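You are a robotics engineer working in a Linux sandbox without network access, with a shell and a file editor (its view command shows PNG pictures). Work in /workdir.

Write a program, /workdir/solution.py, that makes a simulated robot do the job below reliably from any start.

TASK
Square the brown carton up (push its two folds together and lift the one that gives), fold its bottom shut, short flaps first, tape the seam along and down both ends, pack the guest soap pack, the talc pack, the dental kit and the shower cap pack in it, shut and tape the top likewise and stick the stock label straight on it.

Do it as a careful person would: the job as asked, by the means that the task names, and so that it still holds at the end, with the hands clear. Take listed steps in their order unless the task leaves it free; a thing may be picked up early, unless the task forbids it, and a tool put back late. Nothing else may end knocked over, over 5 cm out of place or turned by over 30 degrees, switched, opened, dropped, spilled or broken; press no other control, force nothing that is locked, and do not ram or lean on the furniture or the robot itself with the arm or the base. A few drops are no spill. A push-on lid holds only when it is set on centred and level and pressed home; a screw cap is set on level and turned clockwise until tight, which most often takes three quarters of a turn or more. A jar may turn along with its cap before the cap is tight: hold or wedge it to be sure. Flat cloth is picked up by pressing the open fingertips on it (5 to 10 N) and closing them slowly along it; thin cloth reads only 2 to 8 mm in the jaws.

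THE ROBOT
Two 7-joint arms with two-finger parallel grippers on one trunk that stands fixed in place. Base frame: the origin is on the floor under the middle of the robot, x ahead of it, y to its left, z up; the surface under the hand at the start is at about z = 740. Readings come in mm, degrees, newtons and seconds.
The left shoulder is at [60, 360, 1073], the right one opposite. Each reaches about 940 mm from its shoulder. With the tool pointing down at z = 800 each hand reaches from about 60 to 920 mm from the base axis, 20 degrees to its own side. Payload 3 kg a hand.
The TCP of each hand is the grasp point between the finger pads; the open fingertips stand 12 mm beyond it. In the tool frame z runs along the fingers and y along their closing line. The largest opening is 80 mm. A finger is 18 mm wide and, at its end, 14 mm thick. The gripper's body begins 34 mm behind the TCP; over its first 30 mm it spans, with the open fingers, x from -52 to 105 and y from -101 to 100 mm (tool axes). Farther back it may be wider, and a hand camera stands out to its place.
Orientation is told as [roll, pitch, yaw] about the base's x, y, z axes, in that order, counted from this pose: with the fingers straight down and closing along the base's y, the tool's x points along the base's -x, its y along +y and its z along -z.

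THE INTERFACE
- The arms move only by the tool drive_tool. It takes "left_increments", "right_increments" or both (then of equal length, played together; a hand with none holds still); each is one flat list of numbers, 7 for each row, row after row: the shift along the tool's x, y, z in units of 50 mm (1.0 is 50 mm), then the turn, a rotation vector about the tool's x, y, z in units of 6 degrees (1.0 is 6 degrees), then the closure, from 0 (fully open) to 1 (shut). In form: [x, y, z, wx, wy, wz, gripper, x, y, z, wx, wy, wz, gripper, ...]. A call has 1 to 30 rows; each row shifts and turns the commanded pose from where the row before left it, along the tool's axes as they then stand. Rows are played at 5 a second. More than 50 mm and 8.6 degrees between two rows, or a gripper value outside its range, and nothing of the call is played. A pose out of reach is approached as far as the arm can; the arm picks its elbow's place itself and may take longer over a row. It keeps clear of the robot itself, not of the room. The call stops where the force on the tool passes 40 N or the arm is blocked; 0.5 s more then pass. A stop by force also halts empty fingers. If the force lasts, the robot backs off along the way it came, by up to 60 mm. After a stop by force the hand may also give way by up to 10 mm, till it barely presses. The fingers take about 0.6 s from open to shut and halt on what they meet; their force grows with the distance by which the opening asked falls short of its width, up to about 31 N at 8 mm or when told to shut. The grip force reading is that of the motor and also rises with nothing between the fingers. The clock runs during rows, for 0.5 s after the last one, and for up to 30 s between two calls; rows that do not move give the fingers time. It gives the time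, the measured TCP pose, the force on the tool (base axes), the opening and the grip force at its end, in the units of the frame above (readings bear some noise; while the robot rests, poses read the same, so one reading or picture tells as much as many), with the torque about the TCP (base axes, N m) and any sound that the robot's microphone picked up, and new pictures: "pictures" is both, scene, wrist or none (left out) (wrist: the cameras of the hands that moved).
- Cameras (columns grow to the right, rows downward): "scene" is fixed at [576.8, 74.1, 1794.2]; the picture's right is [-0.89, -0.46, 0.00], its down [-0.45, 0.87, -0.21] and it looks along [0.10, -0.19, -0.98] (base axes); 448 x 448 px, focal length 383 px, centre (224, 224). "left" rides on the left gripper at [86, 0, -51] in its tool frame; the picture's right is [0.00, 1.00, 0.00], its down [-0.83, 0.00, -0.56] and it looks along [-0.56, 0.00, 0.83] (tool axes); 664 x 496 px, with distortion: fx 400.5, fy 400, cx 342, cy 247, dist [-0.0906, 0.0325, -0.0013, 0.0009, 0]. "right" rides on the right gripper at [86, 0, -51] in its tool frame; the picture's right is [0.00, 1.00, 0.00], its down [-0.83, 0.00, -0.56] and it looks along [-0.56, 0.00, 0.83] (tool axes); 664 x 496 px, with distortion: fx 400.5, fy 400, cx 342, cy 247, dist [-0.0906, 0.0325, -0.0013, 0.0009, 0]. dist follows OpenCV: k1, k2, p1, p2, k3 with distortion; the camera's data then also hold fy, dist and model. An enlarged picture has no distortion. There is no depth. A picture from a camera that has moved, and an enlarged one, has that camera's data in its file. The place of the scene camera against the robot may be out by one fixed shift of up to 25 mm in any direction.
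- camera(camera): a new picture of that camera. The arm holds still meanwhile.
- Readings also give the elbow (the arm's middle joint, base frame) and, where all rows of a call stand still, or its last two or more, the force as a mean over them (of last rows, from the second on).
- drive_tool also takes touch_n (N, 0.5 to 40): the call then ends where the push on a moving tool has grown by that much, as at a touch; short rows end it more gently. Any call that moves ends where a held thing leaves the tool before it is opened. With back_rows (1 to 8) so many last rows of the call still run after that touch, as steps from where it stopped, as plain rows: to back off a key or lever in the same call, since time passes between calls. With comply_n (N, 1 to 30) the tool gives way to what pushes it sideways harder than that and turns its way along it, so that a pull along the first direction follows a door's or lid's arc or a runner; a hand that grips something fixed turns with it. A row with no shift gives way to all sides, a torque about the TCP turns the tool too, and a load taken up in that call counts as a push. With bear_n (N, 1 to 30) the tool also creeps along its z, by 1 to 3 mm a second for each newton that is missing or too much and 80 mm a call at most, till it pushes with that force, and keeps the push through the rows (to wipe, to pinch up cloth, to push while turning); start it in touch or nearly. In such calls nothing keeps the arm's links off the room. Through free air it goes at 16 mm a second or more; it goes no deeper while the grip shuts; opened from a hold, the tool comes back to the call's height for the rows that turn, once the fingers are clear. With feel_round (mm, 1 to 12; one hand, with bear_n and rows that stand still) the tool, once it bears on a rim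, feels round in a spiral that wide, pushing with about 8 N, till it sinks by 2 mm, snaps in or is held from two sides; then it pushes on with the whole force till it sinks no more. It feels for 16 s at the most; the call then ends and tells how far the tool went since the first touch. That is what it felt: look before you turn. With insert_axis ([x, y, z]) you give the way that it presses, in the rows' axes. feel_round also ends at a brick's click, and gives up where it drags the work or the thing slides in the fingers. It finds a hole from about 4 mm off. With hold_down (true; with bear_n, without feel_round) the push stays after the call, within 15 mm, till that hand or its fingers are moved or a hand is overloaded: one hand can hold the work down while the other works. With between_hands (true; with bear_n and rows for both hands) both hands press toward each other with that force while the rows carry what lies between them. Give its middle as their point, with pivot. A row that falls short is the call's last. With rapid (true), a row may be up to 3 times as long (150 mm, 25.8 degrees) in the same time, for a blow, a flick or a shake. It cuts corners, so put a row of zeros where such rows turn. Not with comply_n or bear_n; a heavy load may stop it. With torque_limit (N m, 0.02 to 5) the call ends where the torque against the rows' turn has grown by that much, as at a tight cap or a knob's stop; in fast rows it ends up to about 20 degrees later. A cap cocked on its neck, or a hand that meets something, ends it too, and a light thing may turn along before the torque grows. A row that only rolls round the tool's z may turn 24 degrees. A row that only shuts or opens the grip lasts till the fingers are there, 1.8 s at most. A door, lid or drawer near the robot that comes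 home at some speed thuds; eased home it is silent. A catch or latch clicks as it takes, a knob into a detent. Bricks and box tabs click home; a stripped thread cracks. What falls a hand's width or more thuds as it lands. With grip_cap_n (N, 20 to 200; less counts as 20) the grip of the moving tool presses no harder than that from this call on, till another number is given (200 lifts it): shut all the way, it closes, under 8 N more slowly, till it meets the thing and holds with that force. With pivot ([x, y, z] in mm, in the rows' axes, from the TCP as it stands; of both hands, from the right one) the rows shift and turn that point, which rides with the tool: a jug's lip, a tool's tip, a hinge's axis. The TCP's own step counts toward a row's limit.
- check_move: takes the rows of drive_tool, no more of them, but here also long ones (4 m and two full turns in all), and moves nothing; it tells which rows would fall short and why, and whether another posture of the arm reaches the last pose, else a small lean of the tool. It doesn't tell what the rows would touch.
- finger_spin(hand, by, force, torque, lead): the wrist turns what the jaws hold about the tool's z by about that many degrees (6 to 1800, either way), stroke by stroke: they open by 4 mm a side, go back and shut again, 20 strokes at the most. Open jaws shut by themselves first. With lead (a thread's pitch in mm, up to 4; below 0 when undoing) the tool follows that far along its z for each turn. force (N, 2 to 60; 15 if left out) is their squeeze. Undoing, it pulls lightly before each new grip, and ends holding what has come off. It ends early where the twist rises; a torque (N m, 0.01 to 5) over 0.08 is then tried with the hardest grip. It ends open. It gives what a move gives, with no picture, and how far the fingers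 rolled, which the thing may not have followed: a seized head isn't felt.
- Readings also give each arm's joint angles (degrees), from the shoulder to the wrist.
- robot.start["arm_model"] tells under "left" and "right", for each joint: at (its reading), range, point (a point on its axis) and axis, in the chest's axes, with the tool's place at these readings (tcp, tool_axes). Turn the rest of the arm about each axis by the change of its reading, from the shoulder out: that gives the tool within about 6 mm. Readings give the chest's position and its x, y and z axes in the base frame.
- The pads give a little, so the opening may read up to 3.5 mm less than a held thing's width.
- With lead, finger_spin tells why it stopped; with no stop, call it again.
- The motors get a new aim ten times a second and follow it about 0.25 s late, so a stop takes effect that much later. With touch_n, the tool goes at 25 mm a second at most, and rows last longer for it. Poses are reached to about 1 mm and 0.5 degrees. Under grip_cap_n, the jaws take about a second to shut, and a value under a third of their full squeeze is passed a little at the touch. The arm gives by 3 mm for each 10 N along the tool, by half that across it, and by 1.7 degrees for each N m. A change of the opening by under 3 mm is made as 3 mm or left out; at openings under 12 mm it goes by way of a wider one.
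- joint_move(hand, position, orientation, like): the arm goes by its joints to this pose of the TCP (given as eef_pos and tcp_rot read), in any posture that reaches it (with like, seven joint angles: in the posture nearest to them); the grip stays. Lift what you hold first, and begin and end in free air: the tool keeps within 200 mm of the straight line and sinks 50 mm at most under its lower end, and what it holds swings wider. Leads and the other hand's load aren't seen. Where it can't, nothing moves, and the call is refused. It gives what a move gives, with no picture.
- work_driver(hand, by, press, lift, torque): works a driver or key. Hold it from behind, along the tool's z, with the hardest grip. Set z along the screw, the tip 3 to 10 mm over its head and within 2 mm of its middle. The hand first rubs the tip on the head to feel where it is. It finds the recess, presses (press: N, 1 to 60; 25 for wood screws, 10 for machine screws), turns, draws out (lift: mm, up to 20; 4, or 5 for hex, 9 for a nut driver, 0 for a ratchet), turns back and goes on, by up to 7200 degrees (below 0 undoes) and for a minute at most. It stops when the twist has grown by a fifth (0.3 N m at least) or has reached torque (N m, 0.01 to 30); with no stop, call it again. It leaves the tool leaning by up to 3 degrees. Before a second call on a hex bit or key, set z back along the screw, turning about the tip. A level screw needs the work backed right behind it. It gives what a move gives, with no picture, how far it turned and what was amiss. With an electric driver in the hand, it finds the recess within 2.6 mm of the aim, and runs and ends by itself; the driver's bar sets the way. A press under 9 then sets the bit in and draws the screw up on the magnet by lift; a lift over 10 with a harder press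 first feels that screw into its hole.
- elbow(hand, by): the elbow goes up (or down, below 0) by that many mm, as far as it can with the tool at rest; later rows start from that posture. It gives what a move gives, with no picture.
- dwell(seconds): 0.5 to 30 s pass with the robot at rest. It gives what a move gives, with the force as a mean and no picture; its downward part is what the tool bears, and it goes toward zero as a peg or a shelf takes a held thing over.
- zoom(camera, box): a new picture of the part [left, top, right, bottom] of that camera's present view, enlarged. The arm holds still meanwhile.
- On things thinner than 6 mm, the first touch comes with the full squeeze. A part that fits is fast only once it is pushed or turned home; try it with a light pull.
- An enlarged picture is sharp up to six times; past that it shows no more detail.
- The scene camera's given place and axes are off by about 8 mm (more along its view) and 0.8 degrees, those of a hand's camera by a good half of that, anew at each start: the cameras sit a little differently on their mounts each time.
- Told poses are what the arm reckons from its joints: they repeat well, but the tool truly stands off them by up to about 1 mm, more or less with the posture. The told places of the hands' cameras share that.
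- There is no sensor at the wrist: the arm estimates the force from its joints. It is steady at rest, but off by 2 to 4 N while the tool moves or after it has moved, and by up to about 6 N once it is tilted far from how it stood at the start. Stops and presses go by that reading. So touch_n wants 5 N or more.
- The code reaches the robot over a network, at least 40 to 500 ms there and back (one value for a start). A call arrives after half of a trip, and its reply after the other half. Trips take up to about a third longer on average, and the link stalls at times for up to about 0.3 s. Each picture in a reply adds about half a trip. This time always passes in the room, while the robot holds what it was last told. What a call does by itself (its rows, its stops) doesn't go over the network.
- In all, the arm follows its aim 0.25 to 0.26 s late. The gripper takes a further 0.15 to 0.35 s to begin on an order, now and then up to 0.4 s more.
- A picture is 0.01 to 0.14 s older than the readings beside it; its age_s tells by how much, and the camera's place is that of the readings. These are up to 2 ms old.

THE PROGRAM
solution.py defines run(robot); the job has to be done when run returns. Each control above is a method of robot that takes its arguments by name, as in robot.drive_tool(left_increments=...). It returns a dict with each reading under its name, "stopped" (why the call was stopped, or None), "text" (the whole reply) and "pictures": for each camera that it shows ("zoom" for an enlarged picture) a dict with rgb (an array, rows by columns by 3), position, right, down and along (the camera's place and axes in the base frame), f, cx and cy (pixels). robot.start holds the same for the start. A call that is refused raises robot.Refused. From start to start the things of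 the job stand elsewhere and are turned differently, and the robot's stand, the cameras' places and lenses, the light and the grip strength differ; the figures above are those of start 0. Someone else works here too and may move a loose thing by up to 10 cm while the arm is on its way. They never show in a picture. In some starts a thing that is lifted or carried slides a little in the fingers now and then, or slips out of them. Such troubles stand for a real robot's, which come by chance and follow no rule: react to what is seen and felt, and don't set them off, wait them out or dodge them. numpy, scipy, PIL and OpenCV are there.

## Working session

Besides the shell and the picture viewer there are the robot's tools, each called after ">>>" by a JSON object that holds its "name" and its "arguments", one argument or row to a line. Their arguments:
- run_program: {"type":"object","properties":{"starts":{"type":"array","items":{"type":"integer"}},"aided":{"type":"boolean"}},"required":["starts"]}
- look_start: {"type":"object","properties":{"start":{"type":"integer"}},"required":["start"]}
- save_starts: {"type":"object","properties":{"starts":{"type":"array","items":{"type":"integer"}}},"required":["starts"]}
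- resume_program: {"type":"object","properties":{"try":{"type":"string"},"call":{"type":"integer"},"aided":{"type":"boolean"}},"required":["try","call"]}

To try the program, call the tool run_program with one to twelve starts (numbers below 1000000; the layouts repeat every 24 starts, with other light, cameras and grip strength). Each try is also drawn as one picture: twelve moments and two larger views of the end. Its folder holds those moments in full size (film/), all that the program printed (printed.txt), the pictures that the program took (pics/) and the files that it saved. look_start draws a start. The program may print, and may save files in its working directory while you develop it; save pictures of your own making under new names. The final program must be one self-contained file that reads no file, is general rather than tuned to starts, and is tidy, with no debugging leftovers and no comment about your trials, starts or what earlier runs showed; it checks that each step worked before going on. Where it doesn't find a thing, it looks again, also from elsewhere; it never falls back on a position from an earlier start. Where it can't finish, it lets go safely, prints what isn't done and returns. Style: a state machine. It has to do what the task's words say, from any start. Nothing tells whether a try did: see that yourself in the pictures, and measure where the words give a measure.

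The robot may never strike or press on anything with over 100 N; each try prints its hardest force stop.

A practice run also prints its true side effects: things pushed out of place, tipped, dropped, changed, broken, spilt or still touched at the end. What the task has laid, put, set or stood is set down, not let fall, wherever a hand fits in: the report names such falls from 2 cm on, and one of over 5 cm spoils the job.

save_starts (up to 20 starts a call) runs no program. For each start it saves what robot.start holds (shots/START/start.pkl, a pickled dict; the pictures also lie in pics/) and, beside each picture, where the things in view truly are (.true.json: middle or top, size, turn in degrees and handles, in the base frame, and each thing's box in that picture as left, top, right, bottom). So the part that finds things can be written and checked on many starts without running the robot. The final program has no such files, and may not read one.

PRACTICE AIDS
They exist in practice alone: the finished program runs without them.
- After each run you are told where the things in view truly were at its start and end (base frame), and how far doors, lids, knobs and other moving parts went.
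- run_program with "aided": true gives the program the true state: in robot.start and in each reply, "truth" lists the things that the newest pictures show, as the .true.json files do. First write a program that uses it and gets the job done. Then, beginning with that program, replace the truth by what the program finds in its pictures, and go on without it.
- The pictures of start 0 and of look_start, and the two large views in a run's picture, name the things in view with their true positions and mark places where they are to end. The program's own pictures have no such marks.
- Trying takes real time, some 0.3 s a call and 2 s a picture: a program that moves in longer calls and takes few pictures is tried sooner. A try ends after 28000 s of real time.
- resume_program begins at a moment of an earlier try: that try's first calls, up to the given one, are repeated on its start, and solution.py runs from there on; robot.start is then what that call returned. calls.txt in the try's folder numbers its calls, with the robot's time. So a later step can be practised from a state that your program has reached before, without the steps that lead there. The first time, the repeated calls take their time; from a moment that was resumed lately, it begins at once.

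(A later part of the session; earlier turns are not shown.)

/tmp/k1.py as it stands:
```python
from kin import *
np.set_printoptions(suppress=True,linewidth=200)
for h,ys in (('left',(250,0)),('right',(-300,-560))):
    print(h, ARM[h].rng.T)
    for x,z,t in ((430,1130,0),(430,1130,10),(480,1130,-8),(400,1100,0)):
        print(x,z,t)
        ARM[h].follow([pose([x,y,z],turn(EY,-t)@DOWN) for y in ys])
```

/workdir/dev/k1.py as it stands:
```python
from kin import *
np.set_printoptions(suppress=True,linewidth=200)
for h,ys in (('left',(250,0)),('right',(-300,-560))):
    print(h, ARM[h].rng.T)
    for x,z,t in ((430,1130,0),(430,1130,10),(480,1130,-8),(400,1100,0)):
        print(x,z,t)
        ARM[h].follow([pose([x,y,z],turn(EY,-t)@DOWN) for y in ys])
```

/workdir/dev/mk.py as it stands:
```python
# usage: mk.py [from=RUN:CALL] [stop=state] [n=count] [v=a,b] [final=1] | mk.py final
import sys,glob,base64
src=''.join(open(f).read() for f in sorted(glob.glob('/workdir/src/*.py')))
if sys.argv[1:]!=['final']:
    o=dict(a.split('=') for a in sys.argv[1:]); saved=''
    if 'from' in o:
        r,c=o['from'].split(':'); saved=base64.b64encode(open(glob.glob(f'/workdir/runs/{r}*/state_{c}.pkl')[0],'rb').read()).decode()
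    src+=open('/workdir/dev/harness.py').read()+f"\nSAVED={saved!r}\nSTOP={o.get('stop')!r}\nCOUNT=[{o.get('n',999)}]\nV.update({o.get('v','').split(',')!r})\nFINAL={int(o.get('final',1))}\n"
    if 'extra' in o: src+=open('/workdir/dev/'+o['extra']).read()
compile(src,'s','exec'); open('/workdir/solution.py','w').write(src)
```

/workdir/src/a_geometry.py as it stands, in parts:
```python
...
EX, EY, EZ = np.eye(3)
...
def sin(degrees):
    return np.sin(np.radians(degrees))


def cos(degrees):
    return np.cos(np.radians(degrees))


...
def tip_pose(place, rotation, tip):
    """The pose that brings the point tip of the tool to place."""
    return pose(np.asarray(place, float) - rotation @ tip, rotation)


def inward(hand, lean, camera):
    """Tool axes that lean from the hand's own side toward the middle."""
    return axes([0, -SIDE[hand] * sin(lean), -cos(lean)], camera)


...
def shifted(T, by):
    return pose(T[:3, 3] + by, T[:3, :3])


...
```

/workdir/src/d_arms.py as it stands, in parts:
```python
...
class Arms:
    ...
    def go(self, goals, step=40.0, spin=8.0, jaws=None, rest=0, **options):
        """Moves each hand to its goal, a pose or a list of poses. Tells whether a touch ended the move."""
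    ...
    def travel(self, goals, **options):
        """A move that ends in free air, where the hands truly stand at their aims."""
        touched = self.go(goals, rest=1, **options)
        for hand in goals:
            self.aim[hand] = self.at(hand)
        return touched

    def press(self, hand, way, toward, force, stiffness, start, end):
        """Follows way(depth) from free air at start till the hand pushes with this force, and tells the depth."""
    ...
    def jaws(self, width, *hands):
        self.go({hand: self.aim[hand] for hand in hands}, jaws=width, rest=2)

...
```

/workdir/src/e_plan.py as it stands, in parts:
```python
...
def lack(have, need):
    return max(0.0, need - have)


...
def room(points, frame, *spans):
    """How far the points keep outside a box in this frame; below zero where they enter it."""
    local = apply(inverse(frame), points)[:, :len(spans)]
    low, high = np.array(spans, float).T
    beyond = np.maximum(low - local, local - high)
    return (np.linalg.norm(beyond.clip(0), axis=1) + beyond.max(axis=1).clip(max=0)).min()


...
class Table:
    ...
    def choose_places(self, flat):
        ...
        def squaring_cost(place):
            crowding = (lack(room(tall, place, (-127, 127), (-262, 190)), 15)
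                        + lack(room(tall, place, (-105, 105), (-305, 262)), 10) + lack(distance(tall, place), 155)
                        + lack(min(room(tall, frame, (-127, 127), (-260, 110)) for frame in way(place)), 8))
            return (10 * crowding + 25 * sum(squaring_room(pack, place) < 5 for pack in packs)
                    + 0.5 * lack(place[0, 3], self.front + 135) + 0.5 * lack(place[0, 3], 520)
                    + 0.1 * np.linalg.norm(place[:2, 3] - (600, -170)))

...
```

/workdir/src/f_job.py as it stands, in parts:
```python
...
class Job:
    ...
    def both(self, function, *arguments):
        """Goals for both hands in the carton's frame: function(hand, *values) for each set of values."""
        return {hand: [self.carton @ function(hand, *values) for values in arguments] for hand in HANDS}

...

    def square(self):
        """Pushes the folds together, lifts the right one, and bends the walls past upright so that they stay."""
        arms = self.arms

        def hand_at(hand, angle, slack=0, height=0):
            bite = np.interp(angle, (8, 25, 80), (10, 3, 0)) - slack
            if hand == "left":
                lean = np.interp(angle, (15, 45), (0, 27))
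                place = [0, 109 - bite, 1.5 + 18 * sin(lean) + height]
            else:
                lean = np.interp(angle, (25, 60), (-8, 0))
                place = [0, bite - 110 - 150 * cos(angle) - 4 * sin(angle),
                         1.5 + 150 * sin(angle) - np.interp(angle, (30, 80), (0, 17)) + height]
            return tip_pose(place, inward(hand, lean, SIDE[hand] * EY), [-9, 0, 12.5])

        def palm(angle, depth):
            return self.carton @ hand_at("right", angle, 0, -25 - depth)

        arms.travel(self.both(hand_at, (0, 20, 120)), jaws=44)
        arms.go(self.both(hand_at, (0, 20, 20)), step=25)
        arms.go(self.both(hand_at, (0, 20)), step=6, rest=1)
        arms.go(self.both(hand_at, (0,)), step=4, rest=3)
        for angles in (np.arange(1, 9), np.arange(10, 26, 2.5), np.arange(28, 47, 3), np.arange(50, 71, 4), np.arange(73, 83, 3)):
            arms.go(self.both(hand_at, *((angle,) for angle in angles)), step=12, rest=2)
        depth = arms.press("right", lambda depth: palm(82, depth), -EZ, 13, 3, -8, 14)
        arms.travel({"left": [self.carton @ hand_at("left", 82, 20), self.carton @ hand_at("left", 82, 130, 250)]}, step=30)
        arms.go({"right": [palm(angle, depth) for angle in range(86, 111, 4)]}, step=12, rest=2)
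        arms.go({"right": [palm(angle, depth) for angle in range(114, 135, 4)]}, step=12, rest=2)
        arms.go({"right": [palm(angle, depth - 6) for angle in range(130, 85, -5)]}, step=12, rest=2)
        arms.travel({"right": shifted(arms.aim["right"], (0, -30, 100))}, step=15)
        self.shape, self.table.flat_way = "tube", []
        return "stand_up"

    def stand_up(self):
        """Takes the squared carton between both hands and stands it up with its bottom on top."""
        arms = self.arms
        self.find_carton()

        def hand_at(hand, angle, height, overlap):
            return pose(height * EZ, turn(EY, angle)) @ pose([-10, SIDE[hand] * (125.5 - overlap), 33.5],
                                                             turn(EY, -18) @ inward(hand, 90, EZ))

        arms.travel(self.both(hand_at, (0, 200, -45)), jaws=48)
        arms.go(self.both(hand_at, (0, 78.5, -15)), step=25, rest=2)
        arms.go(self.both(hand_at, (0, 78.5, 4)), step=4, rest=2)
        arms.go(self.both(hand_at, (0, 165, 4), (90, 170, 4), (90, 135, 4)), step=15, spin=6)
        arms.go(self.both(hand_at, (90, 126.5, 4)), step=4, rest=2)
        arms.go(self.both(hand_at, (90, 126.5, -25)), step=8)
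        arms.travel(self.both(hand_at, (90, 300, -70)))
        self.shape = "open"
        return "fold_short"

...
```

>>> {"name": "resume_program", "arguments": {
  "try": "052_start6",
  "call": 31,
  "aided": true
}}

```text
start 6: the program ran to its end; ended at 73 s after 11 calls; force stops 1, the hardest at 40 N; side effects: gc carton right is still touched; gc carton left is still touched; picture: runs/053_start6/film.png
truly, at the start (base frame, mm): brown carton middle [594.0, -94.0, 742.0], turned -78.0 degrees; guest soap pack middle [638.0, 109.0, 756.0], turned 29.0 degrees; brown carton inside top [551.0, -104.0, 818.0], turned -78.0 degrees; talc pack middle [518.0, 127.0, 757.0], turned -121.0 degrees; dental kit middle [556.0, 240.0, 754.0], turned -16.0 degrees; shower cap pack middle [693.0, 293.0, 754.0], turned 89.0 degrees; stock label middle [818.0, 93.0, 815.0], turned -61.0 degrees; brown carton back bottom flap middle [538.0, -259.0, 751.0], turned to 0.0 degrees (shut 90.0, open 0.0); brown carton back wall middle [625.0, -241.0, 751.0], turned to 178.0 degrees (shut 90.0, open 0.0); brown carton front bottom flap middle [508.0, -113.0, 742.0], turned to 0.0 degrees (shut 90.0, open 0.0); brown carton left bottom flap middle [504.0, -78.0, 748.0], turned to 0.0 degrees (shut 90.0, open 0.0); brown carton left wall middle [587.0, -60.0, 748.0], turned to 2.0 degrees (shut 90.0, open 0.0); brown carton back top flap middle [712.0, -223.0, 751.0], turned to 0.0 degrees (shut 90.0, open 0.0); brown carton front top flap middle [681.0, -76.0, 742.0], turned to 0.0 degrees (shut 90.0, open 0.0); brown carton left top flap middle [670.0, -43.0, 748.0], turned to 0.0 degrees (shut 90.0, open 0.0); blue tape gun middle [701.0,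 -497.0, 769.0], turned 4.0 degrees
truly, at the end (base frame, mm): brown carton middle [607.0, -149.0, 742.0], turned -88.0 degrees; guest soap pack middle [681.0, 159.0, 756.0], turned -31.0 degrees; brown carton inside top [562.0, -151.0, 819.0], turned -88.0 degrees; talc pack middle [518.0, 127.0, 757.0], turned -121.0 degrees; dental kit middle [556.0, 240.0, 754.0], turned -16.0 degrees; shower cap pack middle [693.0, 293.0, 754.0], turned 89.0 degrees; stock label middle [818.0, 93.0, 815.0], turned -61.0 degrees; brown carton left wall middle [603.0, -47.0, 818.0], turned to 82.6 degrees (shut 90.0, open 0.0); brown carton right wall middle [611.0, -271.0, 818.0], turned to 82.6 degrees (shut 90.0, open 0.0); brown carton left top flap middle [688.0, -45.0, 818.0], turned to 0.0 degrees (shut 90.0, open 0.0); brown carton left bottom flap middle [519.0, -50.0, 818.0], turned to 0.0 degrees (shut 90.0, open 0.0); brown carton right top flap middle [695.0, -268.0, 818.0], turned to -0.0 degrees (shut 90.0, open 0.0); brown carton right bottom flap middle [526.0, -274.0, 818.0], turned to -0.0 degrees (shut 90.0, open 0.0); brown carton back wall middle [607.0, -169.0, 894.0], turned to 97.4 degrees (shut 90.0, open 0.0); brown carton back top flap middle [696.0, -166.0, 894.0], turned to 0.0 degrees (shut 90.0, open 0.0); brown carton back bottom flap middle [518.0, -172.0, 894.0], turned to 0.0 degrees (shut 90.0, open 0.0)
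truly, parts that move: brown carton back bottom flap turns from 90 (shut) to 0 (open) degrees: 0 at the start, 0 to 0 on the way, 0 at the end; brown carton back wall turns from 90 (shut) to 0 (open) degrees: 178 at the start, 93.7 to 178 on the way, 97.4 at the end; brown carton front bottom flap turns from 90 (shut) to 0 (open) degrees: 0 at the start, 0 to 0.1 on the way, 0.1 at the end; brown carton left bottom flap turns from 90 (shut) to 0 (open) degrees: 0 at the start, 0 to 0 on the way, 0 at the end; brown carton left wall turns from 90 (shut) to 0 (open) degrees: 2 at the start, 2 to 86.3 on the way, 82.6 at the end; brown carton back top flap turns from 90 (shut) to 0 (open) degrees: 0 at the start, 0 to 0 on the way, 0 at the end; brown carton front top flap turns from 90 (shut) to 0 (open) degrees: 0 at the start, 0 to 0.1 on the way, 0.1 at the end; brown carton left top flap turns from 90 (shut) to 0 (open) degrees: 0 at the start, 0 to 0 on the way, 0 at the end
=[-0.5  0.5 -0.9] F=[ 0.5 -0.6  1. ] o=43.8 R p=[ 612. -424.  874.] e=[-0.1 -0.2 -0.6] F=[-0.3  0.4  0.8] o=44.0  
    #33 L p=[603. -18. 774.] e=[-0.1  0.7 -0.1] F=[ 0.2 -0.4  0. ] o=43.8 R p=[ 612. -423.  775.] e=[-0.4  0.3  0.1] F=[-1.2  1.3  1.2] o=44.0  
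    #34 L p=[603. -18. 755.] e=[0.2 0.1 0.6] F=[-0.6 -0.9  0.8] o=43.8 R p=[ 613. -424.  755.] e=[ 0.4 -0.8  0.1] F=[-1.3  0.4  2. ] o=44.0  
    #35 L p=[606. -27. 754.] e=[ 1.9 10.9  0.3] F=[-3.2 23.1  5.7] o=44.0 R p=[ 611. -414.  755.] e=[ -0.5 -10.9   0.3] F=[  0.7 -23.7   0.5] o=44.0  
    #36 L p=[606. -27. 754.] e=[ 2.1 10.9  0.2] F=[-2.5 22.7  5.3] o=44.0 R p=[ 612. -412.  777.] e=[ 0.3 -9.5  1. ] F=[ -0.6 -20.    1.9] o=44.0  
    #37 L p=[604. -27. 754.] e=[ 0.5  2.8 -1.3] F=[-1.   4.5 -2.2] o=43.8 R p=[ 612. -400.  819.] e=[-0.  -1.9  0.7] F=[-1.1 -7.   1.2] o=44.0  
    #38 L p=[604. -23. 757.] e=[0.6 2.2 0.1] F=[-0.7  3.4 -2.2] o=43.8 R p=[ 612. -372.  858.] e=[ 0.6 -1.8  0.9] F=[-2.1 -5.8  3.9] o=44.0  
    #39 L p=[603. -24. 756.] e=[-0.4  0.2 -0.3] F=[-0.2  1.  -1.9] o=43.8 R p=[ 610. -320.  881.] e=[ 0.   0.2 -0.4] F=[-1.9 -4.   2. ] o=44.0  
    #40 L p=[604. -22. 757.] e=[0.8 2.1 0.4] F=[-0.   4.3 -2.1] o=43.8 R p=[ 610. -290.  887.] e=[ 1.  -0.4  1.8] F=[-1.6 -4.6  4.2] o=44.0  
    #41 R p=[ 612. -291.  886.] e=[0. 0. 0.] F=[-10.9  -7.7  38.1] o=44.2  stopped in row 6 (right hand): the force on the tool passed its limit at 40 N (the readings are from after the stop); the commanded pose is now the measured one
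Traceback (most recent call last):
  File "solution.py", line 1328, in run
    try: job.run(name)
         ~~~~~~~^^^^^^
  File "solution.py", line 1254, in run
    state = getattr(self, state)()
  File "solution.py", line 1318, in g
    r=f(self)
  File "solution.py", line 998, in square
    depth = arms.press("right", lambda depth: palm(82, depth), -EZ, 13, 3, -8, 14)
  File "solution.py", line 493, in press
    self.go({hand: way(start)}, step=5, rest=2)
    ~~~~~~~^^^^^^^^^^^^^^^^^^^^^^^^^^^^^^^^^^^^
  File "solution.py", line 1277, in _vgo
    try: return _go(self,goals,*a,**o)
                ~~~^^^^^^^^^^^^^^^^^^^
  File "solution.py", line 481, in go
    raise Trouble(stopped)
<run_path>.Trouble: stopped in row 6 (right hand): the force on the tool passed its limit at 40 N (the readings are from after the stop); the commanded pose is now the measured one

END 41 72.8
bbf=0 btf=0 bw=97.4 lbf=0 ltf=0 lw=82.6 rbf=-0 rtf=-0 rw=82.6  C=[607.0, -149.0, 742.0] -88.0 tilt 0
```

```bash
cd /workdir/runs; for d in 00[5-9]* 01[0-2]*; do if grep -q "^\[-14\]" $d/printed.txt; then echo $d; cut -c1-230 $d/printed.txt | sed 's/L: p=.*R:/R:/' ; fi; done; grep -n -i "finger" ../dev/k1.py ../dev/t_geo.py | head
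```

```text
(no output)
```

```bash
cd /workdir/runs; grep -l "wall" */printed.txt | head -20; grep -l "\[135\]" */printed.txt; ls | head -20
```

```text
003_start0/printed.txt
009_start3/printed.txt
010_start3/printed.txt
011_start3/printed.txt
014_start6/printed.txt
015_start6/printed.txt
017_start6/printed.txt
018_start6/printed.txt
029_start6/printed.txt
038_start6/printed.txt
045_start6/printed.txt
015_start6/printed.txt
019_start6/printed.txt
003_start0
004_start0
005_start0
006_start0
007_start8
008_start3
009_start3
010_start3
011_start3
012_start4
013_start6
014_start6
015_start6
016_start6
017_start6
018_start6
019_start6
020_start6
021_start6
022_start6
```

```bash
cd /workdir/runs; cut -c1-230 014_start6/printed.txt | tail -14; echo; cut -c1-230 015_start6/printed.txt | sed 's/L: p=.*F=\(.*\) o=.*R:/LF \1 R:/'
```

```text
[dragged] t=6.9 L: p=[ 597.7  278.2 1062.6] e=[-0.3  0.2  0. ] F=[-0.2 -0.2 -0.2] o=80.0 R: p=[ 573.7 -207.4  764.7] e=[3.7 2.6 7.7] F=[ 2.8  3.9 14.9] o=79.2
      wall 2.0 back 178.0 [570.0, -146.0, 742.0] -88.0 0
[down] t=15.0 L: p=[565.1 -21.3 753.8] e=[-0.5 -0.2 -0.2] F=[-0.3 -0.2  0.9] o=44.0 R: p=[ 580.5 -424.6  753.8] e=[ 0.8  0.2 -0.2] F=[-1.1 -0.   1.4] o=44.0
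[squeeze] t=17.7 L: p=[568.6 -27.3 753.5] e=[ 2.3 11.8 -0.5] F=[-3.8 26.2  7.5] o=44.0 R: p=[ 580.  -414.3  755. ] e=[  1.1 -12.5   1. ] F=[ -0.6 -29.2   1.5] o=44.0
[8] t=20.2 L: p=[568.8 -27.1 753.5] e=[ 2.5 12.  -0.5] F=[-3.  26.5  7.1] o=44.0 R: p=[ 579.5 -412.4  776.7] e=[  0.6 -11.6   1.8] F=[ -0.6 -25.2   2.3] o=44.0
[25] t=22.7 L: p=[566.4 -25.8 753.5] e=[ 0.5  2.4 -1.8] F=[-0.5  3.8 -0.6] o=44.0 R: p=[ 579.7 -401.   817.3] e=[ 0.9 -2.2 -0.1] F=[-0.4 -4.9  0.5] o=44.0
[45] t=25.2 L: p=[566.3 -22.7 755.4] e=[ 0.5  2.1 -1.3] F=[-1.   3.6 -1.7] o=44.0 R: p=[ 578.8 -372.3  856.1] e=[ 1.  -1.9  1. ] F=[-0.6 -5.1  2.3] o=44.0
[60] t=27.7 L: p=[566.1 -23.6 755.1] e=[ 0.3  0.8 -1.6] F=[-0.8  3.3 -2. ] o=44.0 R: p=[ 577.3 -341.4  874.7] e=[ 0.5 -1.1  0.8] F=[-0.6 -4.1  4.1] o=44.0
[78] t=30.2 L: p=[566.3 -23.2 754.9] e=[ 0.6  0.7 -1.8] F=[-0.6  4.1 -1.3] o=44.0 R: p=[ 575.8 -298.6  885.7] e=[ 0.5 -1.2  1. ] F=[-0.2 -5.1  2.5] o=44.0
      wall 81.2 back 98.8 [571.0, -149.0, 745.0] -88.0 2
[left off] t=32.2 L: p=[565.2  -8.  756.1] e=[-0.   0.9 -0.6] F=[-0.8 -0.7  1.1] o=44.0 R: p=[ 575.5 -297.8  884.5] e=[ 0.2 -0.4 -0.2] F=[-0.8 -1.9  0.2] o=44.0
      wall 73.2 back 106.8 [571.0, -134.0, 743.0] -88.0 1
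[on top] t=37.3 L: p=[ 568.6 -107.1  901.9] e=[-0.   0.1 -1.3] F=[-0.7 -1.6  0.7] o=64.0 R: p=[ 575.5 -297.4  884.6] e=[ 0.2 -0.  -0.1] F=[-0.6  0.3  0.5] o=44.0
      wall 28.1 back 151.9 [569.0, -76.0, 742.0] -88.0 0

[start] t=30.4 LF [-0.4  4.2 -1.1] R: p=[ 575.9 -298.5  885.7] e=[0. 0. 0.] F=[-0.2 -5.3  2.7] o=44.0
[-14] t=32.2 LF [-0.7  6.  -1.4] R: p=[ 576.4 -295.9  885.3] e=[ 1.2 -0.9 11.6] F=[ -6.  -10.7  26.2] o=44.0
[-10] t=33.5 LF [-0.6  5.2 -1.4] R: p=[ 576.7 -296.1  885.2] e=[ 1.5 -1.1 15.5] F=[ -9.4 -11.9  34.8] o=44.0
[-6] t=34.5 LF [ 0.5  2.3 -1.3] R: p=[ 578.1 -296.6  885.2] e=[0. 0. 0.] F=[-1.8 -2.3  4. ] o=44.0 STOP stopped in row 2 (right hand): the force on the tool passed its limit at 46 N (
[-3] t=36.6 LF [-0.1  2.2 -0.7] R: p=[ 575.4 -295.4  861.5] e=[ 0.2 -0.4 -1.2] F=[-1.7 -3.3  3.5] o=44.0
[0] t=37.9 LF [ 0.2  1.8 -0.7] R: p=[ 575.5 -295.6  861.3] e=[ 0.3 -0.6  1.6] F=[-3.3 -3.6  9. ] o=44.0
[3] t=39.2 LF [ 0.2  1.8 -0.8] R: p=[ 575.7 -295.8  861.1] e=[ 0.5 -0.8  4.4] F=[-5.5 -4.2 15.7] o=44.0
[6] t=40.5 LF [ 0.2  1.9 -0.9] R: p=[ 575.8 -295.5  861. ] e=[ 0.6 -0.5  7.3] F=[-5.2 -5.6 22.3] o=44.0
      wall 81.1 back 98.9 [571.0, -149.0, 742.0] -88.0 0
[90] t=42.9 LF [-0.7  0.3 -0.9] R: p=[ 575.2 -268.8  862.4] e=[0.9 0.1 6.4] F=[-4.4 -3.5 21.5] o=44.0
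      wall 91.4 back 88.6 [572.0, -148.0, 742.0] -88.0 0
[100] t=45.1 LF [-1.9  8.7 -1.1] R: p=[ 573.7 -246.2  853.3] e=[ 0.3 -3.3 -0.4] F=[ -0.4 -10.9   6.9] o=44.0
      wall 102.2 back 77.9 [572.0, -144.0, 742.0] -88.0 0
[110] t=47.3 LF [-1.6 12.2 -1.6] R: p=[ 572.7 -222.7  845. ] e=[ 0.2 -5.  -2. ] F=[  0.8 -14.1   2.6] o=44.0
      wall 121.3 back 58.7 [572.0, -149.0, 747.0] -88.0 3
[120] t=49.7 LF [ 0.2 11.2 -2.2] R: p=[ 573.5 -200.7  840. ] e=[ 1.8 -6.7  4.1] F=[ -1.9 -18.4  15.7] o=44.0
      wall 135.0 back 45.0 [573.0, -138.0, 761.0] -88.0 10
[135] t=52.0 LF [ 0.3  0.8 -0.8] R: p=[ 575.9 -175.5  833.5] e=[0. 0. 0.] F=[-1.  -1.4  6.3] o=44.0 STOP stopped in row 8 (right hand): the force on the tool passed its limit at 48 N (th
      wall 134.9 back 45.1 [573.0, -100.0, 770.0] -88.0 15
[150] t=53.6 LF [ 0.1  1.  -1.2] R: p=[ 577.4 -166.4  831.8] e=[0. 0. 0.] F=[-0.8 -2.7  2.9] o=44.0 STOP stopped in row 5 (right hand): the force on the tool passed its limit at 43 N (th
      wall 133.8 back 46.2 [574.0, -90.0, 767.0] -88.0 13
[135] t=55.1 LF [-0.3  2.5 -1.6] R: p=[ 579.5 -162.9  830. ] e=[0. 0. 0.] F=[-1.5 -1.2  6. ] o=44.0 STOP stopped in row 4 (right hand): the force on the tool passed its limit at 51
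      wall 135.0 back 45.0 [575.0, -88.0, 768.0] -88.0 14
[120] t=57.3 LF [-0.8 -0.3 -0.9] R: p=[ 571.6 -194.   841.1] e=[-0.1 -0.  -0.8] F=[-1.   0.2  1.8] o=44.0
      wall 112.4 back 67.6 [568.0, -98.0, 742.0] -89.0 0
[105] t=59.3 LF [-0.8 -0.6 -0.6] R: p=[ 572.5 -230.3  856.4] e=[-0.4 -0.2 -0.5] F=[-0.6  0.6  0.1] o=44.0
      wall 90.8 back 89.2 [568.0, -98.0, 742.0] -89.0 0
[90] t=61.3 LF [-0.8 -0.6 -0.7] R: p=[ 574.3 -268.8  862. ] e=[0.  0.1 0. ] F=[-1.6  1.4  1.1] o=44.0
      wall 90.8 back 89.2 [568.0, -98.0, 742.0] -89.0 0
      wall 90.8 back 89.2 [568.0, -98.0, 742.0] -89.0 0
      wall 90.8 back 89.2 [568.0, -98.0, 742.0] -89.0 0
```

```bash
cd /workdir; python3 - <<'EOF'
s=open('src/f_job.py').read()
a=s.index("    def square(self):"); b=s.index("    def stand_up(self):")
s=s[:a]+'''    def square(self):
        """Pushes the folds together, lifts the right one, and bends the walls past upright so that they stay."""
        arms = self.arms

        def hand_at(hand, angle, slack=0, height=0):
            bite = np.interp(angle, (8, 25, 80), (9, 3, 0)) - slack
            if hand == "left":
                lean = np.interp(angle, (15, 45), (0, 27))
                return tip_pose([0, 109 - bite, 1.5 + 18 * sin(lean) + height], inward(hand, lean, EY), [-9, 0, 12.5])
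            reach = 111.5 + 150 * cos(angle) + np.interp(angle, (0, 90, 135), (0, 2, 14))
            return tip_pose([0, bite - reach, 150 * sin(angle) - np.interp(angle, (2, 45), (0, 4)) + height],
                            inward(hand, 9, -EX), [0, -40, 11])

        def on_top(angle, depth):
            return self.carton @ hand_at("right", angle, 0, -depth)

        arms.travel(self.both(hand_at, (2, 20, 120)))
        arms.jaws(44, "left")
        arms.go(self.both(hand_at, (2, 20, 20)), step=25)
        arms.go(self.both(hand_at, (2, 20)), step=6, rest=1)
        arms.go(self.both(hand_at, (2,)), step=4, rest=3)
        for angles in (np.arange(3, 9), np.arange(10, 26, 2.5), np.arange(28, 47, 3), np.arange(50, 71, 4), np.arange(73, 86, 3)):
            arms.go(self.both(hand_at, *((angle,) for angle in angles)), step=12, rest=2)
        depth = arms.press("right", lambda depth: on_top(85, depth), -EZ, 13, 3, -2, 14)
        arms.travel({"left": [self.carton @ hand_at("left", 85, 20), self.carton @ hand_at("left", 85, 130, 250)]}, step=30)
        arms.go({"right": [on_top(angle, depth) for angle in range(89, 110, 4)]}, step=12, rest=2)
        arms.go({"right": [on_top(angle, depth - 1) for angle in range(113, 125, 4)]}, step=12, rest=2)
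        arms.go({"right": [on_top(angle, depth - 2) for angle in range(125, 135, 3)]}, step=12, rest=2)
        arms.go({"right": [on_top(angle, depth - 7) for angle in range(130, 85, -5)]}, step=12, rest=2)
        arms.travel({"right": shifted(arms.aim["right"], (0, -30, 100))}, step=15)
        self.shape, self.table.flat_way = "tube", []
        return "stand_up"

'''+s[b:]
open('src/f_job.py','w').write(s)
s=open('src/e_plan.py').read()
s=s.replace('''                        + lack(room(tall, place, (-105, 105), (-305, 262)), 10)''','''                        + lack(room(tall, place, (-50, 50), (-340, 0)), 15)
                        + lack(room(tall, place, (-105, 105), (0, 262)), 10)''')
open('src/e_plan.py','w').write(s)
EOF
python3 dev/mk.py from=052:31 stop=turn_carton v=square,stand_up,fold_short
```

```text
(no output)
```

>>> {"name": "resume_program", "arguments": {
  "try": "052_start6",
  "call": 31,
  "aided": true
}}

```text
start 6: the program ran to its end; ended at 71 s after 10 calls; force stops 1, the hardest at 50 N; side effects: none; picture: runs/054_start6/film.png
truly, at the start (base frame, mm): brown carton middle [594.0, -94.0, 742.0], turned -78.0 degrees; guest soap pack middle [638.0, 109.0, 756.0], turned 29.0 degrees; brown carton inside top [551.0, -104.0, 818.0], turned -78.0 degrees; talc pack middle [518.0, 127.0, 757.0], turned -121.0 degrees; dental kit middle [556.0, 240.0, 754.0], turned -16.0 degrees; shower cap pack middle [693.0, 293.0, 754.0], turned 89.0 degrees; stock label middle [818.0, 93.0, 815.0], turned -61.0 degrees; brown carton back bottom flap middle [538.0, -259.0, 751.0], turned to 0.0 degrees (shut 90.0, open 0.0); brown carton back wall middle [625.0, -241.0, 751.0], turned to 178.0 degrees (shut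 90.0, open 0.0); brown carton front bottom flap middle [508.0, -113.0, 742.0], turned to 0.0 degrees (shut 90.0, open 0.0); brown carton left bottom flap middle [504.0, -78.0, 748.0], turned to 0.0 degrees (shut 90.0, open 0.0); brown carton left wall middle [587.0, -60.0, 748.0], turned to 2.0 degrees (shut 90.0, open 0.0); brown carton back top flap middle [712.0, -223.0, 751.0], turned to 0.0 degrees (shut 90.0, open 0.0); brown carton front top flap middle [681.0, -76.0, 742.0], turned to 0.0 degrees (shut 90.0, open 0.0); brown carton left top flap middle [670.0, -43.0, 748.0], turned to 0.0 degrees (shut 90.0, open 0.0); blue tape gun middle [701.0, -497.0, 769.0], turned 4.0 degrees
truly, at the end (base frame, mm): brown carton middle [609.0, -134.0, 742.0], turned -89.0 degrees; guest soap pack middle [681.0, 159.0, 756.0], turned -31.0 degrees; brown carton inside top [564.0, -134.0, 818.0], turned -89.0 degrees; dental kit middle [556.0, 240.0, 754.0], turned -16.0 degrees; shower cap pack middle [693.0, 293.0, 754.0], turned 89.0 degrees; stock label middle [818.0, 93.0, 815.0], turned -61.0 degrees; brown carton left wall middle [608.0, -99.0, 748.0], turned to 2.0 degrees (shut 90.0, open 0.0); brown carton left bottom flap middle [523.0, -100.0, 749.0], turned to -0.6 degrees (shut 90.0, open 0.0); brown carton left top flap middle [693.0, -98.0, 748.0], turned to 0.2 degrees (shut 90.0, open 0.0); brown carton back wall middle [610.0, -284.0, 751.0], turned to 178.0 degrees (shut 90.0, open 0.0); brown carton front bottom flap middle [520.0, -135.0, 742.0], turned to 0.8 degrees (shut 90.0, open 0.0); brown carton front top flap middle [697.0, -133.0, 742.0], turned to -0.1 degrees (shut 90.0, open 0.0); brown carton back top flap middle [699.0, -283.0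, 751.0], turned to 0.5 degrees (shut 90.0, open 0.0); brown carton back bottom flap middle [521.0, -285.0, 751.0], turned to 0.3 degrees (shut 90.0, open 0.0); blue tape gun middle [701.0, -497.0, 769.0], turned 4.0 degrees; label feeder middle [840.0, 106.0, 777.0], turned -61.0 degrees
truly, parts that move: brown carton back bottom flap turns from 90 (shut) to 0 (open) degrees: 0 at the start, 0 to 0.3 on the way, 0.3 at the end; brown carton back wall turns from 90 (shut) to 0 (open) degrees: 178 at the start, 178 to 178 on the way, 178 at the end; brown carton front bottom flap turns from 90 (shut) to 0 (open) degrees: 0 at the start, 0 to 0.8 on the way, 0.8 at the end; brown carton left bottom flap turns from 90 (shut) to 0 (open) degrees: 0 at the start, -0.7 to 0 on the way, -0.6 at the end; brown carton left wall turns from 90 (shut) to 0 (open) degrees: 2 at the start, 2 to 2 on the way, 2 at the end; brown carton back top flap turns from 90 (shut) to 0 (open) degrees: 0 at the start, 0 to 0.5 on the way, 0.5 at the end; brown carton front top flap turns from 90 (shut) to 0 (open) degrees: 0 at the start, -0.2 to 0 on the way, -0.1 at the end; brown carton left top flap turns from 90 (shut) to 0 (open) degrees: 0 at the start, 0 to 0.2 on the way, 0.2 at the end
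[square] call 31 t=52
    #32 L p=[603. -17. 874.] e=[0.1 0.2 0.2] F=[-0.3 -0.2  0.6] o=79.8 R p=[ 611. -381.  882.] e=[-0.6 -0.   0. ] F=[-1.2  0.2  1.4] o=80.0  
    #33 L p=[603. -17. 874.] e=[ 0.   0.1 -0.1] F=[-0.3 -0.3  0.6] o=43.8  
    #34 L p=[603. -17. 773.] e=[-0.3  0.1 -0.8] F=[-0.3 -1.3  1. ] o=43.8 R p=[ 611. -381.  782.] e=[-0.2 -0.2 -0.3] F=[-0.8  0.3  0.9] o=80.0  
    #35 L p=[603. -17. 754.] e=[-0.   0.1  0.3] F=[-0.8 -1.2  1.3] o=43.8 R p=[ 611. -382.  762.] e=[-0.1 -0.6 -0.5] F=[-1.3  0.   2.1] o=80.0  
    #36 L p=[605. -29. 753.] e=[ 1.2  7.9 -0.6] F=[-3.1 17.3  4.7] o=43.8 R p=[ 612. -370.  763.] e=[ 1.  -9.   0.4] F=[  0.1 -17.2   0.9] o=80.0  
    #37 L p=[605. -29. 753.] e=[ 1.3  8.3 -0.6] F=[-3.  17.9  4.8] o=43.8 R p=[ 612. -369.  778.] e=[ 0.6 -9.2  0.6] F=[  0.3 -20.    0.5] o=80.0  
    #38 L p=[604. -23. 753.] e=[ 0.4  6.2 -1.9] F=[-1.1 11.8 -0.1] o=43.8 R p=[ 612. -360.  819.] e=[ 0.9 -7.   0.7] F=[ -1.3 -14.5   2.6] o=80.0  
    #39 L p=[607. -10. 755.] e=[ 3.6 15.5 -1.6] F=[-3.1 30.1 -0.8] o=43.8 R p=[ 613. -339.  866.] e=[  3.4 -15.7   5. ] F=[  0.1 -33.2   9.3] o=80.0  
    #40 L p=[607.  -8. 757.] e=[0. 0. 0.] F=[-0.4 -0.7  0.7] o=43.8 R p=[ 614. -335.  873.] e=[0. 0. 0.] F=[-0.5  0.   1.3] o=80.0  stopped in row 3 (right hand): the force on the tool passed its limit at 50 N (the readings are from after the stop); the commanded pose is now the measured one
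Traceback (most recent call last):
  File "solution.py", line 1329, in run
    try: job.run(name)
         ~~~~~~~^^^^^^
  File "solution.py", line 1255, in run
    state = getattr(self, state)()
  File "solution.py", line 1319, in g
    r=f(self)
  File "solution.py", line 997, in square
    arms.go(self.both(hand_at, *((angle,) for angle in angles)), step=12, rest=2)
    ~~~~~~~^^^^^^^^^^^^^^^^^^^^^^^^^^^^^^^^^^^^^^^^^^^^^^^^^^^^^^^^^^^^^^^^^^^^^^
  File "solution.py", line 1278, in _vgo
    try: return _go(self,goals,*a,**o)
                ~~~^^^^^^^^^^^^^^^^^^^
  File "solution.py", line 481, in go
    raise Trouble(stopped)
<run_path>.Trouble: stopped in row 3 (right hand): the force on the tool passed its limit at 50 N (the readings are from after the stop); the commanded pose is now the measured one

END 40 70.8
bw=178 fbf=0.8 ftf=-0.1 lbf=-0.6 ltf=0.2 lw=2 rbf=-0.1 rtf=-0.1 rw=2  C=[609.0, -134.0, 742.0] -89.0 tilt 0
```

```bash
cd /workdir/runs; cut -c1-200 $(ls -d 0* | tail -1)/printed.txt | head -40
```

```text
[square] call 31 t=52
    #32 L p=[603. -17. 874.] e=[0.1 0.2 0.2] F=[-0.3 -0.2  0.6] o=79.8 R p=[ 611. -381.  882.] e=[-0.6 -0.   0. ] F=[-1.2  0.2  1.4] o=80.0  
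    #33 L p=[603. -17. 874.] e=[ 0.   0.1 -0.1] F=[-0.3 -0.3  0.6] o=43.8  
    #34 L p=[603. -17. 773.] e=[-0.3  0.1 -0.8] F=[-0.3 -1.3  1. ] o=43.8 R p=[ 611. -381.  782.] e=[-0.2 -0.2 -0.3] F=[-0.8  0.3  0.9] o=80.0  
    #35 L p=[603. -17. 754.] e=[-0.   0.1  0.3] F=[-0.8 -1.2  1.3] o=43.8 R p=[ 611. -382.  762.] e=[-0.1 -0.6 -0.5] F=[-1.3  0.   2.1] o=80.0  
    #36 L p=[605. -29. 753.] e=[ 1.2  7.9 -0.6] F=[-3.1 17.3  4.7] o=43.8 R p=[ 612. -370.  763.] e=[ 1.  -9.   0.4] F=[  0.1 -17.2   0.9] o=80.0  
    #37 L p=[605. -29. 753.] e=[ 1.3  8.3 -0.6] F=[-3.  17.9  4.8] o=43.8 R p=[ 612. -369.  778.] e=[ 0.6 -9.2  0.6] F=[  0.3 -20.    0.5] o=80.0  
    #38 L p=[604. -23. 753.] e=[ 0.4  6.2 -1.9] F=[-1.1 11.8 -0.1] o=43.8 R p=[ 612. -360.  819.] e=[ 0.9 -7.   0.7] F=[ -1.3 -14.5   2.6] o=80.0  
    #39 L p=[607. -10. 755.] e=[ 3.6 15.5 -1.6] F=[-3.1 30.1 -0.8] o=43.8 R p=[ 613. -339.  866.] e=[  3.4 -15.7   5. ] F=[  0.1 -33.2   9.3] o=80.0  
    #40 L p=[607.  -8. 757.] e=[0. 0. 0.] F=[-0.4 -0.7  0.7] o=43.8 R p=[ 614. -335.  873.] e=[0. 0. 0.] F=[-0.5  0.   1.3] o=80.0  stopped in row 3 (right hand): the force on the tool passed its limi
Traceback (most recent call last):
  File "solution.py", line 1329, in run
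    try: job.run(name)
         ~~~~~~~^^^^^^
  File "solution.py", line 1255, in run
    state = getattr(self, state)()
  File "solution.py", line 1319, in g
    r=f(self)
  File "solution.py", line 997, in square
    arms.go(self.both(hand_at, *((angle,) for angle in angles)), step=12, rest=2)
    ~~~~~~~^^^^^^^^^^^^^^^^^^^^^^^^^^^^^^^^^^^^^^^^^^^^^^^^^^^^^^^^^^^^^^^^^^^^^^
  File "solution.py", line 1278, in _vgo
    try: return _go(self,goals,*a,**o)
                ~~~^^^^^^^^^^^^^^^^^^^
  File "solution.py", line 481, in go
    raise Trouble(stopped)
<run_path>.Trouble: stopped in row 3 (right hand): the force on the tool passed its limit at 50 N (the readings are from after the stop); the commanded pose is now the measured one

END 40 70.8
bw=178 fbf=0.8 ftf=-0.1 lbf=-0.6 ltf=0.2 lw=2 rbf=-0.1 rtf=-0.1 rw=2  C=[609.0, -134.0, 742.0] -89.0 tilt 0
```

```bash
cd /workdir/runs; for r in 008 009 010 011; do echo == $r; cut -c1-250 ${r}_*/printed.txt | sed 's/L: p=.* F=\(.*\) o=.*R: p=/LF \1 R /; s/ o=.*//' | tail -22; done; cat ../dev/e6.py ../dev/e7.py | head -70
```

```text
== 008
     SHORT right 21 2 [-8.2, 44.2, 9.2, 86.0, -9.4, 49.3, -119.1]
[45] t=20.6 LF [-17.4  23.6   4.9] R [ 777.6 -371.7  855.9] e=[0. 0. 0.] F=[ 19.9 -29.2   8.7]
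   lewa=2 lebofl=0 bawa=178 letofl=0 batofl=0 frbofl=0 babofl=0 frtofl=0 C=[635.0, -157.0, 776.0] yaw=-56.0 tilt=15
     TEXT stops so far: 1, the hardest at 47 N
[60] t=22.0 LF [-2.1  1.5  0.8] R [ 777.  -368.7  857.7] e=[0. 0. 0.] F=[-0.7  0.7 -0.4]
   lewa=2 lebofl=-0 letofl=0 bawa=178 frbofl=0 frtofl=0 batofl=0 babofl=-0 C=[640.0, -161.0, 742.0] yaw=-57.0 tilt=0
     TEXT stops so far: 1, the hardest at 47 N
[75] t=25.2 LF [-2.   0.8  1.6] R [ 733.  -302.8  876.1] e=[ 0.1 -1.9  0.2] F=[-0.9 -0.5 -1.7]
   lewa=2 lebofl=-0 bawa=178 letofl=0 frbofl=0 batofl=0 babofl=-0 frtofl=0 C=[640.0, -161.0, 742.0] yaw=-57.0 tilt=0
     TEXT stops so far: 1, the hardest at 47 N
[90] t=27.5 LF [-2.7  0.4  1.2] R [ 710.8 -270.3  876.1] e=[-0.3 -1.4 -0.4] F=[-0.1 -0.7 -0.6]
   lewa=2 lebofl=-0 bawa=178 letofl=0 frbofl=0 babofl=-0 batofl=0 frtofl=0 C=[640.0, -161.0, 742.0] yaw=-57.0 tilt=0
     TEXT stops so far: 1, the hardest at 47 N
[0] t=29.6 LF [-2.9  0.4  1.1] R [ 728.2 -294.8  876. ] e=[ 0.2 -1.1 -0.5] F=[-1.3  0.1 -0.7]
   lewa=2 lebofl=-0 bawa=178 letofl=0 batofl=0 babofl=-0 frbofl=0 frtofl=0 C=[640.0, -161.0, 742.0] yaw=-57.0 tilt=0
     TEXT stops so far: 1, the hardest at 47 N
[1] t=31.7 LF [-2.9  0.3  1.2] R [ 744.9 -319.9  876.7] e=[ 0.  -1.4  0.2] F=[ 0.2 -0.8 -0.4]
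   lewa=2 lebofl=-0 letofl=0 bawa=178 frbofl=0 frtofl=0 batofl=0 babofl=-0 C=[640.0, -161.0, 742.0] yaw=-57.0 tilt=0
     TEXT stops so far: 1, the hardest at 47 N
[2] t=33.8 LF [-2.9  0.2  1.1] R [ 761.8 -344.7  876. ] e=[ 0.1 -1.3 -0.5] F=[-0.8  0.3 -0.2]
   lewa=2 lebofl=-0 letofl=0 bawa=178 frbofl=0 frtofl=0 batofl=0 babofl=-0 C=[640.0, -161.0, 742.0] yaw=-57.0 tilt=0
   lewa=2 lebofl=-0 letofl=0 bawa=178 frbofl=0 frtofl=0 batofl=0 babofl=-0 C=[640.0, -161.0, 742.0] yaw=-57.0 tilt=0
== 009
[18] t=18.8 LF [-2.2  2.9  2.6] R [ 796.3 -404.7  760.2] e=[0. 0. 0.] F=[ 1.1 -1.8 -1.6]
      wall 2.0 back 178.0 [650.0, -180.0, 742.0] -57.0 0
[4] t=22.0 LF [-3.6  4.7  2.9] R [ 796.9 -405.1  763.3] e=[0. 0. 0.] F=[ 0.9 -2.1 -1.9]
      wall 2.0 back 178.0 [650.0, -181.0, 742.0] -57.0 0
[8] t=25.4 LF [-1.1  0.1  1.3] R [ 795.9 -404.3  768.2] e=[0. 0. 0.] F=[-0.4 -0.5 -1.2]
      wall 2.0 back 178.0 [650.0, -182.0, 742.0] -57.0 0
[14] t=29.9 LF [-0.9  1.   1. ] R [ 789.6 -384.7  767.6] e=[ 0.5 -1.1 -0.4] F=[-0.6 -0.6 -1.1]
      wall 2.0 back 178.0 [657.0, -191.0, 742.0] -56.0 0
[20] t=32.9 LF [-0.7  1.   1.2] R [ 789.3 -384.6  773.5] e=[ 0.2 -1.  -0.5] F=[-0.5 -0.4 -1.2]
      wall 2.0 back 178.0 [657.0, -191.0, 742.0] -56.0 0
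[0] t=37.1 LF [-0.7  1.   1.2] R [ 790.1 -384.7  760.5] e=[ 1.  -1.1  6.5] F=[-5.3 -0.4 14.3]
      wall 2.0 back 178.0 [657.0, -190.0, 746.0] -56.0 2
[4] t=39.7 LF [-0.5  0.1 -0.5] R [ 790.1 -384.7  760.5] e=[ 1.  -1.1  6.5] F=[-2.9 -0.3 13.8]
      wall 2.0 back 178.0 [657.0, -190.0, 746.0] -56.0 2
[8] t=42.5 LF [-0.  -0.4 -1.3] R [ 790.2 -384.7  760.5] e=[ 1.1 -1.1  6.5] F=[-2.9 -0.4 13.8]
      wall 2.0 back 178.0 [657.0, -190.0, 746.0] -56.0 2
[14] t=45.3 LF [-2.2  0.9  0.1] R [ 790.2 -384.7  760.5] e=[ 1.1 -1.1  6.5] F=[-2.8 -0.4 13.8]
      wall 2.0 back 178.0 [657.0, -190.0, 746.0] -56.0 2
[20] t=48.2 LF [-1.8 -0.5  1.3] R [ 790.2 -384.7  760.5] e=[ 1.1 -1.1  6.5] F=[-2.8 -0.3 13.8]
      wall 2.0 back 178.0 [657.0, -190.0, 746.0] -56.0 2
[0] t=52.5 LF [0.6 1.1 2.2] R [ 790.2 -384.7  760.5] e=[ 1.1 -1.1  6.5] F=[-2.7 -0.4 13.7]
      wall 2.0 back 178.0 [657.0, -190.0, 746.0] -56.0 2
== 010
[6] t=19.6 LF [-11.4  11.5   4.4] R [ 797.9 -400.7  754.8] e=[ 2.1 -7.2  0.8] F=[  8.4 -12.3  -1.4]
      wall 2.0 back 178.0 [649.0, -177.0, 742.0] -56.0 0
[10] t=22.1 LF [-18.5  20.2   8.2] R [ 797.4 -401.2  756.3] e=[  3.8 -11.    2.3] F=[ 13.  -19.7  -0.9]
      wall 3.1 back 176.9 [649.0, -177.0, 742.0] -56.0 0
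[13] t=24.6 LF [-22.9  26.1  10.9] R [ 796.8 -402.1  758.4] e=[  4.9 -14.4   4.4] F=[ 17.2 -25.4  -0.4]
      wall 3.9 back 176.1 [649.0, -178.0, 742.0] -56.0 0
[3] t=27.3 LF [-22.2  25.7  10.7] R [ 796.9 -402.   761.2] e=[  5.  -14.3   4.2] F=[ 16.8 -25.3  -0.3]
      wall 4.9 back 175.1 [650.0, -178.0, 742.0] -56.0 0
[6] t=30.0 LF [-21.7  25.3  10.4] R [ 796.8 -402.2  764.1] e=[  4.9 -14.5   4.1] F=[ 16.1 -24.4  -0.4]
      wall 6.0 back 174.1 [650.0, -178.0, 742.0] -56.0 0
[10] t=32.7 LF [-21.1  24.9  10.1] R [ 796.7 -401.8  768.1] e=[  4.8 -14.1   4.1] F=[ 16.4 -24.2   0.6]
      wall 7.6 back 172.4 [650.0, -178.0, 742.0] -56.0 0
[0] t=36.1 LF [-20.8  24.7  10. ] R [ 797.  -402.8  758.7] e=[  5.1 -15.1   4.7] F=[ 18.  -26.    2.5]
      wall 3.9 back 176.1 [650.0, -178.0, 742.0] -56.0 0
[3] t=38.7 LF [-19.3  24.1   4.5] R [ 796.9 -402.8  758.5] e=[  5.  -15.1   4.5] F=[ 17.6 -26.1   2.4]
      wall 3.8 back 176.2 [650.0, -178.0, 742.0] -56.0 0
[6] t=41.4 LF [-19.1  23.1  -0.6] R [ 796.6 -401.9  757.8] e=[  4.7 -14.2   3.8] F=[ 16.4 -24.9   2.1]
      wall 3.6 back 176.4 [649.0, -178.0, 742.0] -56.0 0
[10] t=44.1 LF [-18.   23.8  -1.1] R [ 796.6 -401.9  757.7] e=[  4.7 -14.2   3.7] F=[ 16.4 -24.9   1.9]
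      wall 4.5 back 175.5 [649.0, -177.0, 744.0] -56.0 1
[0] t=47.4 LF [-19.8  27.4  11.7] R [ 796.6 -402.4  758.3] e=[  4.7 -14.7   4.3] F=[ 17.1 -25.4   2.1]
      wall 3.8 back 176.2 [650.0, -178.0, 742.0] -57.0 0
== 011
[down] t=7.8 LF [-1.3 -0.2  0.8] R [ 804.2 -406.8  752.9] e=[-0.6 -0.  -1.1] F=[ 0.   0.7 -0.7]
[squeeze] t=10.7 LF [-19.3  24.1  10.6] R [ 797.  -402.2  757.6] e=[  5.1 -14.5   3.6] F=[ 16.4 -23.8  -0.1]
[8] t=13.3 LF [-18.4  23.6  10. ] R [ 796.2 -399.9  779.5] e=[  4.9 -13.    4.6] F=[ 14.2 -21.4   1.9]
      wall 12.1 back 167.9 [650.0, -178.0, 742.0] -56.0 0
[25] t=16.2 LF [-3.7  4.3 -1.2] R [ 791.1 -387.5  818.3] e=[ 0.9 -2.3  0.9] F=[ 2.1 -5.5 -0.8]
      wall 25.7 back 154.3 [649.0, -177.0, 744.0] -56.0 1
[45] t=19.3 LF [-2.4  3.1 -0.9] R [ 774.7 -363.7  855.8] e=[ 0.5 -2.   0.7] F=[ 2.5 -3.9 -0.4]
      wall 47.4 back 132.6 [648.0, -176.0, 745.0] -56.0 2
[60] t=22.2 LF [-3.4  2.5 -0.8] R [ 757.9 -338.   874.4] e=[ 0.6 -1.2  0.5] F=[ 1.8 -2.3  1.4]
      wall 62.7 back 117.3 [649.0, -177.0, 745.0] -56.0 2
[75] t=25.1 LF [-3.8  3.1  0.3] R [ 737.1 -307.6  883.4] e=[-0.3 -0.1 -0.5] F=[ 0.9 -2.  -0.6]
      wall 78.7 back 101.3 [649.0, -177.0, 746.0] -56.0 2
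[90] t=27.9 LF [-4.6  4.8 -2.3] R [ 717.5 -277.3  884. ] e=[ 1.7 -1.5  0. ] F=[ 3.1 -5.9  0.3]
      wall 106.0 back 74.0 [670.0, -207.0, 757.0] -56.0 3
[0] t=30.1 LF [-2.5  1.7  0.5] R [ 732.5 -301.4  882.9] e=[-0.2 -0.8 -1.1] F=[-0.5 -0.2 -1.4]
      wall 80.5 back 99.5 [651.0, -180.0, 743.0] -56.0 0
[1] t=32.2 LF [-2.4  1.6  0.9] R [ 749.1 -325.6  883.6] e=[-0.5 -0.1 -0.4] F=[-0.4 -0.4 -0.7]
      wall 68.1 back 111.9 [650.0, -178.0, 742.0] -56.0 0
[2] t=34.2 LF [-2.2  1.4  0.8] R [ 766.5 -350.4  883. ] e=[ 0.1 -0.1 -1. ] F=[-0.3 -0.4 -0.4]
      wall 46.2 back 133.8 [650.0, -178.0, 742.0] -56.0 0
   lewa=46.2 bawa=133.8 lebofl=0 letofl=0 batofl=0 babofl=0 frbofl=0.1 frtofl=0.1 C=[650.0, -178.0, 742.0] yaw=-56.0 tilt=0
def run(robot):
    a=Arms(robot)
    a.go(right=camera_pose([540,-560,1000],[560,-560,770],[1,0,0]),pictures='wrist',rest=1)
    g=truth(a.now)['blue tape gun']; print(g)
    G=pose(g['centre'],turn(EZ,g['yaw']))
    for c,t,d in [([135,-40,170],[135,-40,20],G[:3,0]),([135,-160,90],[130,-40,0],EZ),([110,90,100],[130,-40,0],EZ)]:
        T=camera_pose(apply(G,c),apply(G,t),d)
        a.go(right=shifted(T,[0,0,50]));a.go(right=T,rest=2); st(a,'gun',['right'])
        robot.zoom(camera='right',box=[182,127,502,367])
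    T=camera_pose(apply(G,[-60,140,70]),apply(G,[-60,0,0]),EZ)
    a.go(right=T,rest=2,pictures='wrist')
ROLLER=np.array([141,-50,0.])
def run(robot):
    a=Arms(robot)
    g=truth(robot.start)['blue tape gun']
    G=pose(g['centre'],turn(EZ,g['yaw']))
    H=pose([-32,-12.5,2],DOWN)
    a.go(right=shifted(G@H,[0,0,100]),left=pose([600,-30,900],axes([0,-sin(25),-cos(25)],EY)),grip={'right':.3,'left':0})
    a.go(right=G@H,left=pose([600,-30,762],axes([0,-sin(25),-cos(25)],EY)),step=25,rest=2)
    a.go(left=shifted(a.aim['left'],[0,0,-5]),step=4,rest=2)
    a.jaws('right',0); st(a,'grasp')
    a.go(right=shifted(G@H,[0,0,200]),step=20,rest=2,pictures='both'); st(a,'lift'); print(truth(a.now).get('blue tape gun'), a.now['right_torque'])
    def gun(p,psi):
        R=np.c_[[cos(psi),0,-sin(psi)],[sin(psi),0,cos(psi)],[0,-1,0]]
        return pose(np.array(p)-R@ROLLER,R)@H
    def tq(tag): st(a,tag,['right']); print('        tq',a.now['right_torque'],to_rpy(a.at('right')[:3,:3]).round(1))
    a.go(right=gun([700,-260,850],55),rest=2); tq('up')
    a.go(right=gun([700,-260,775],55),rest=2); tq('near'); robot.camera(camera='left')
    for z in [768,765,762,759,756]:
        a.go(right=gun([700,-260,z],55),rest=2); tq(z)
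    for x in [680,650,620,590]:
        a.go(right=gun([x,-260,756],55),step=8,rest=2); tq(x)
    names(robot.camera(camera='left'));names(robot.camera(camera='scene'))
    for z in [770,800,830]:
        a.go(right=gun([570,-260,z],55),step=8,rest=2); tq(z)
    names(robot.camera(camera='left'))
```

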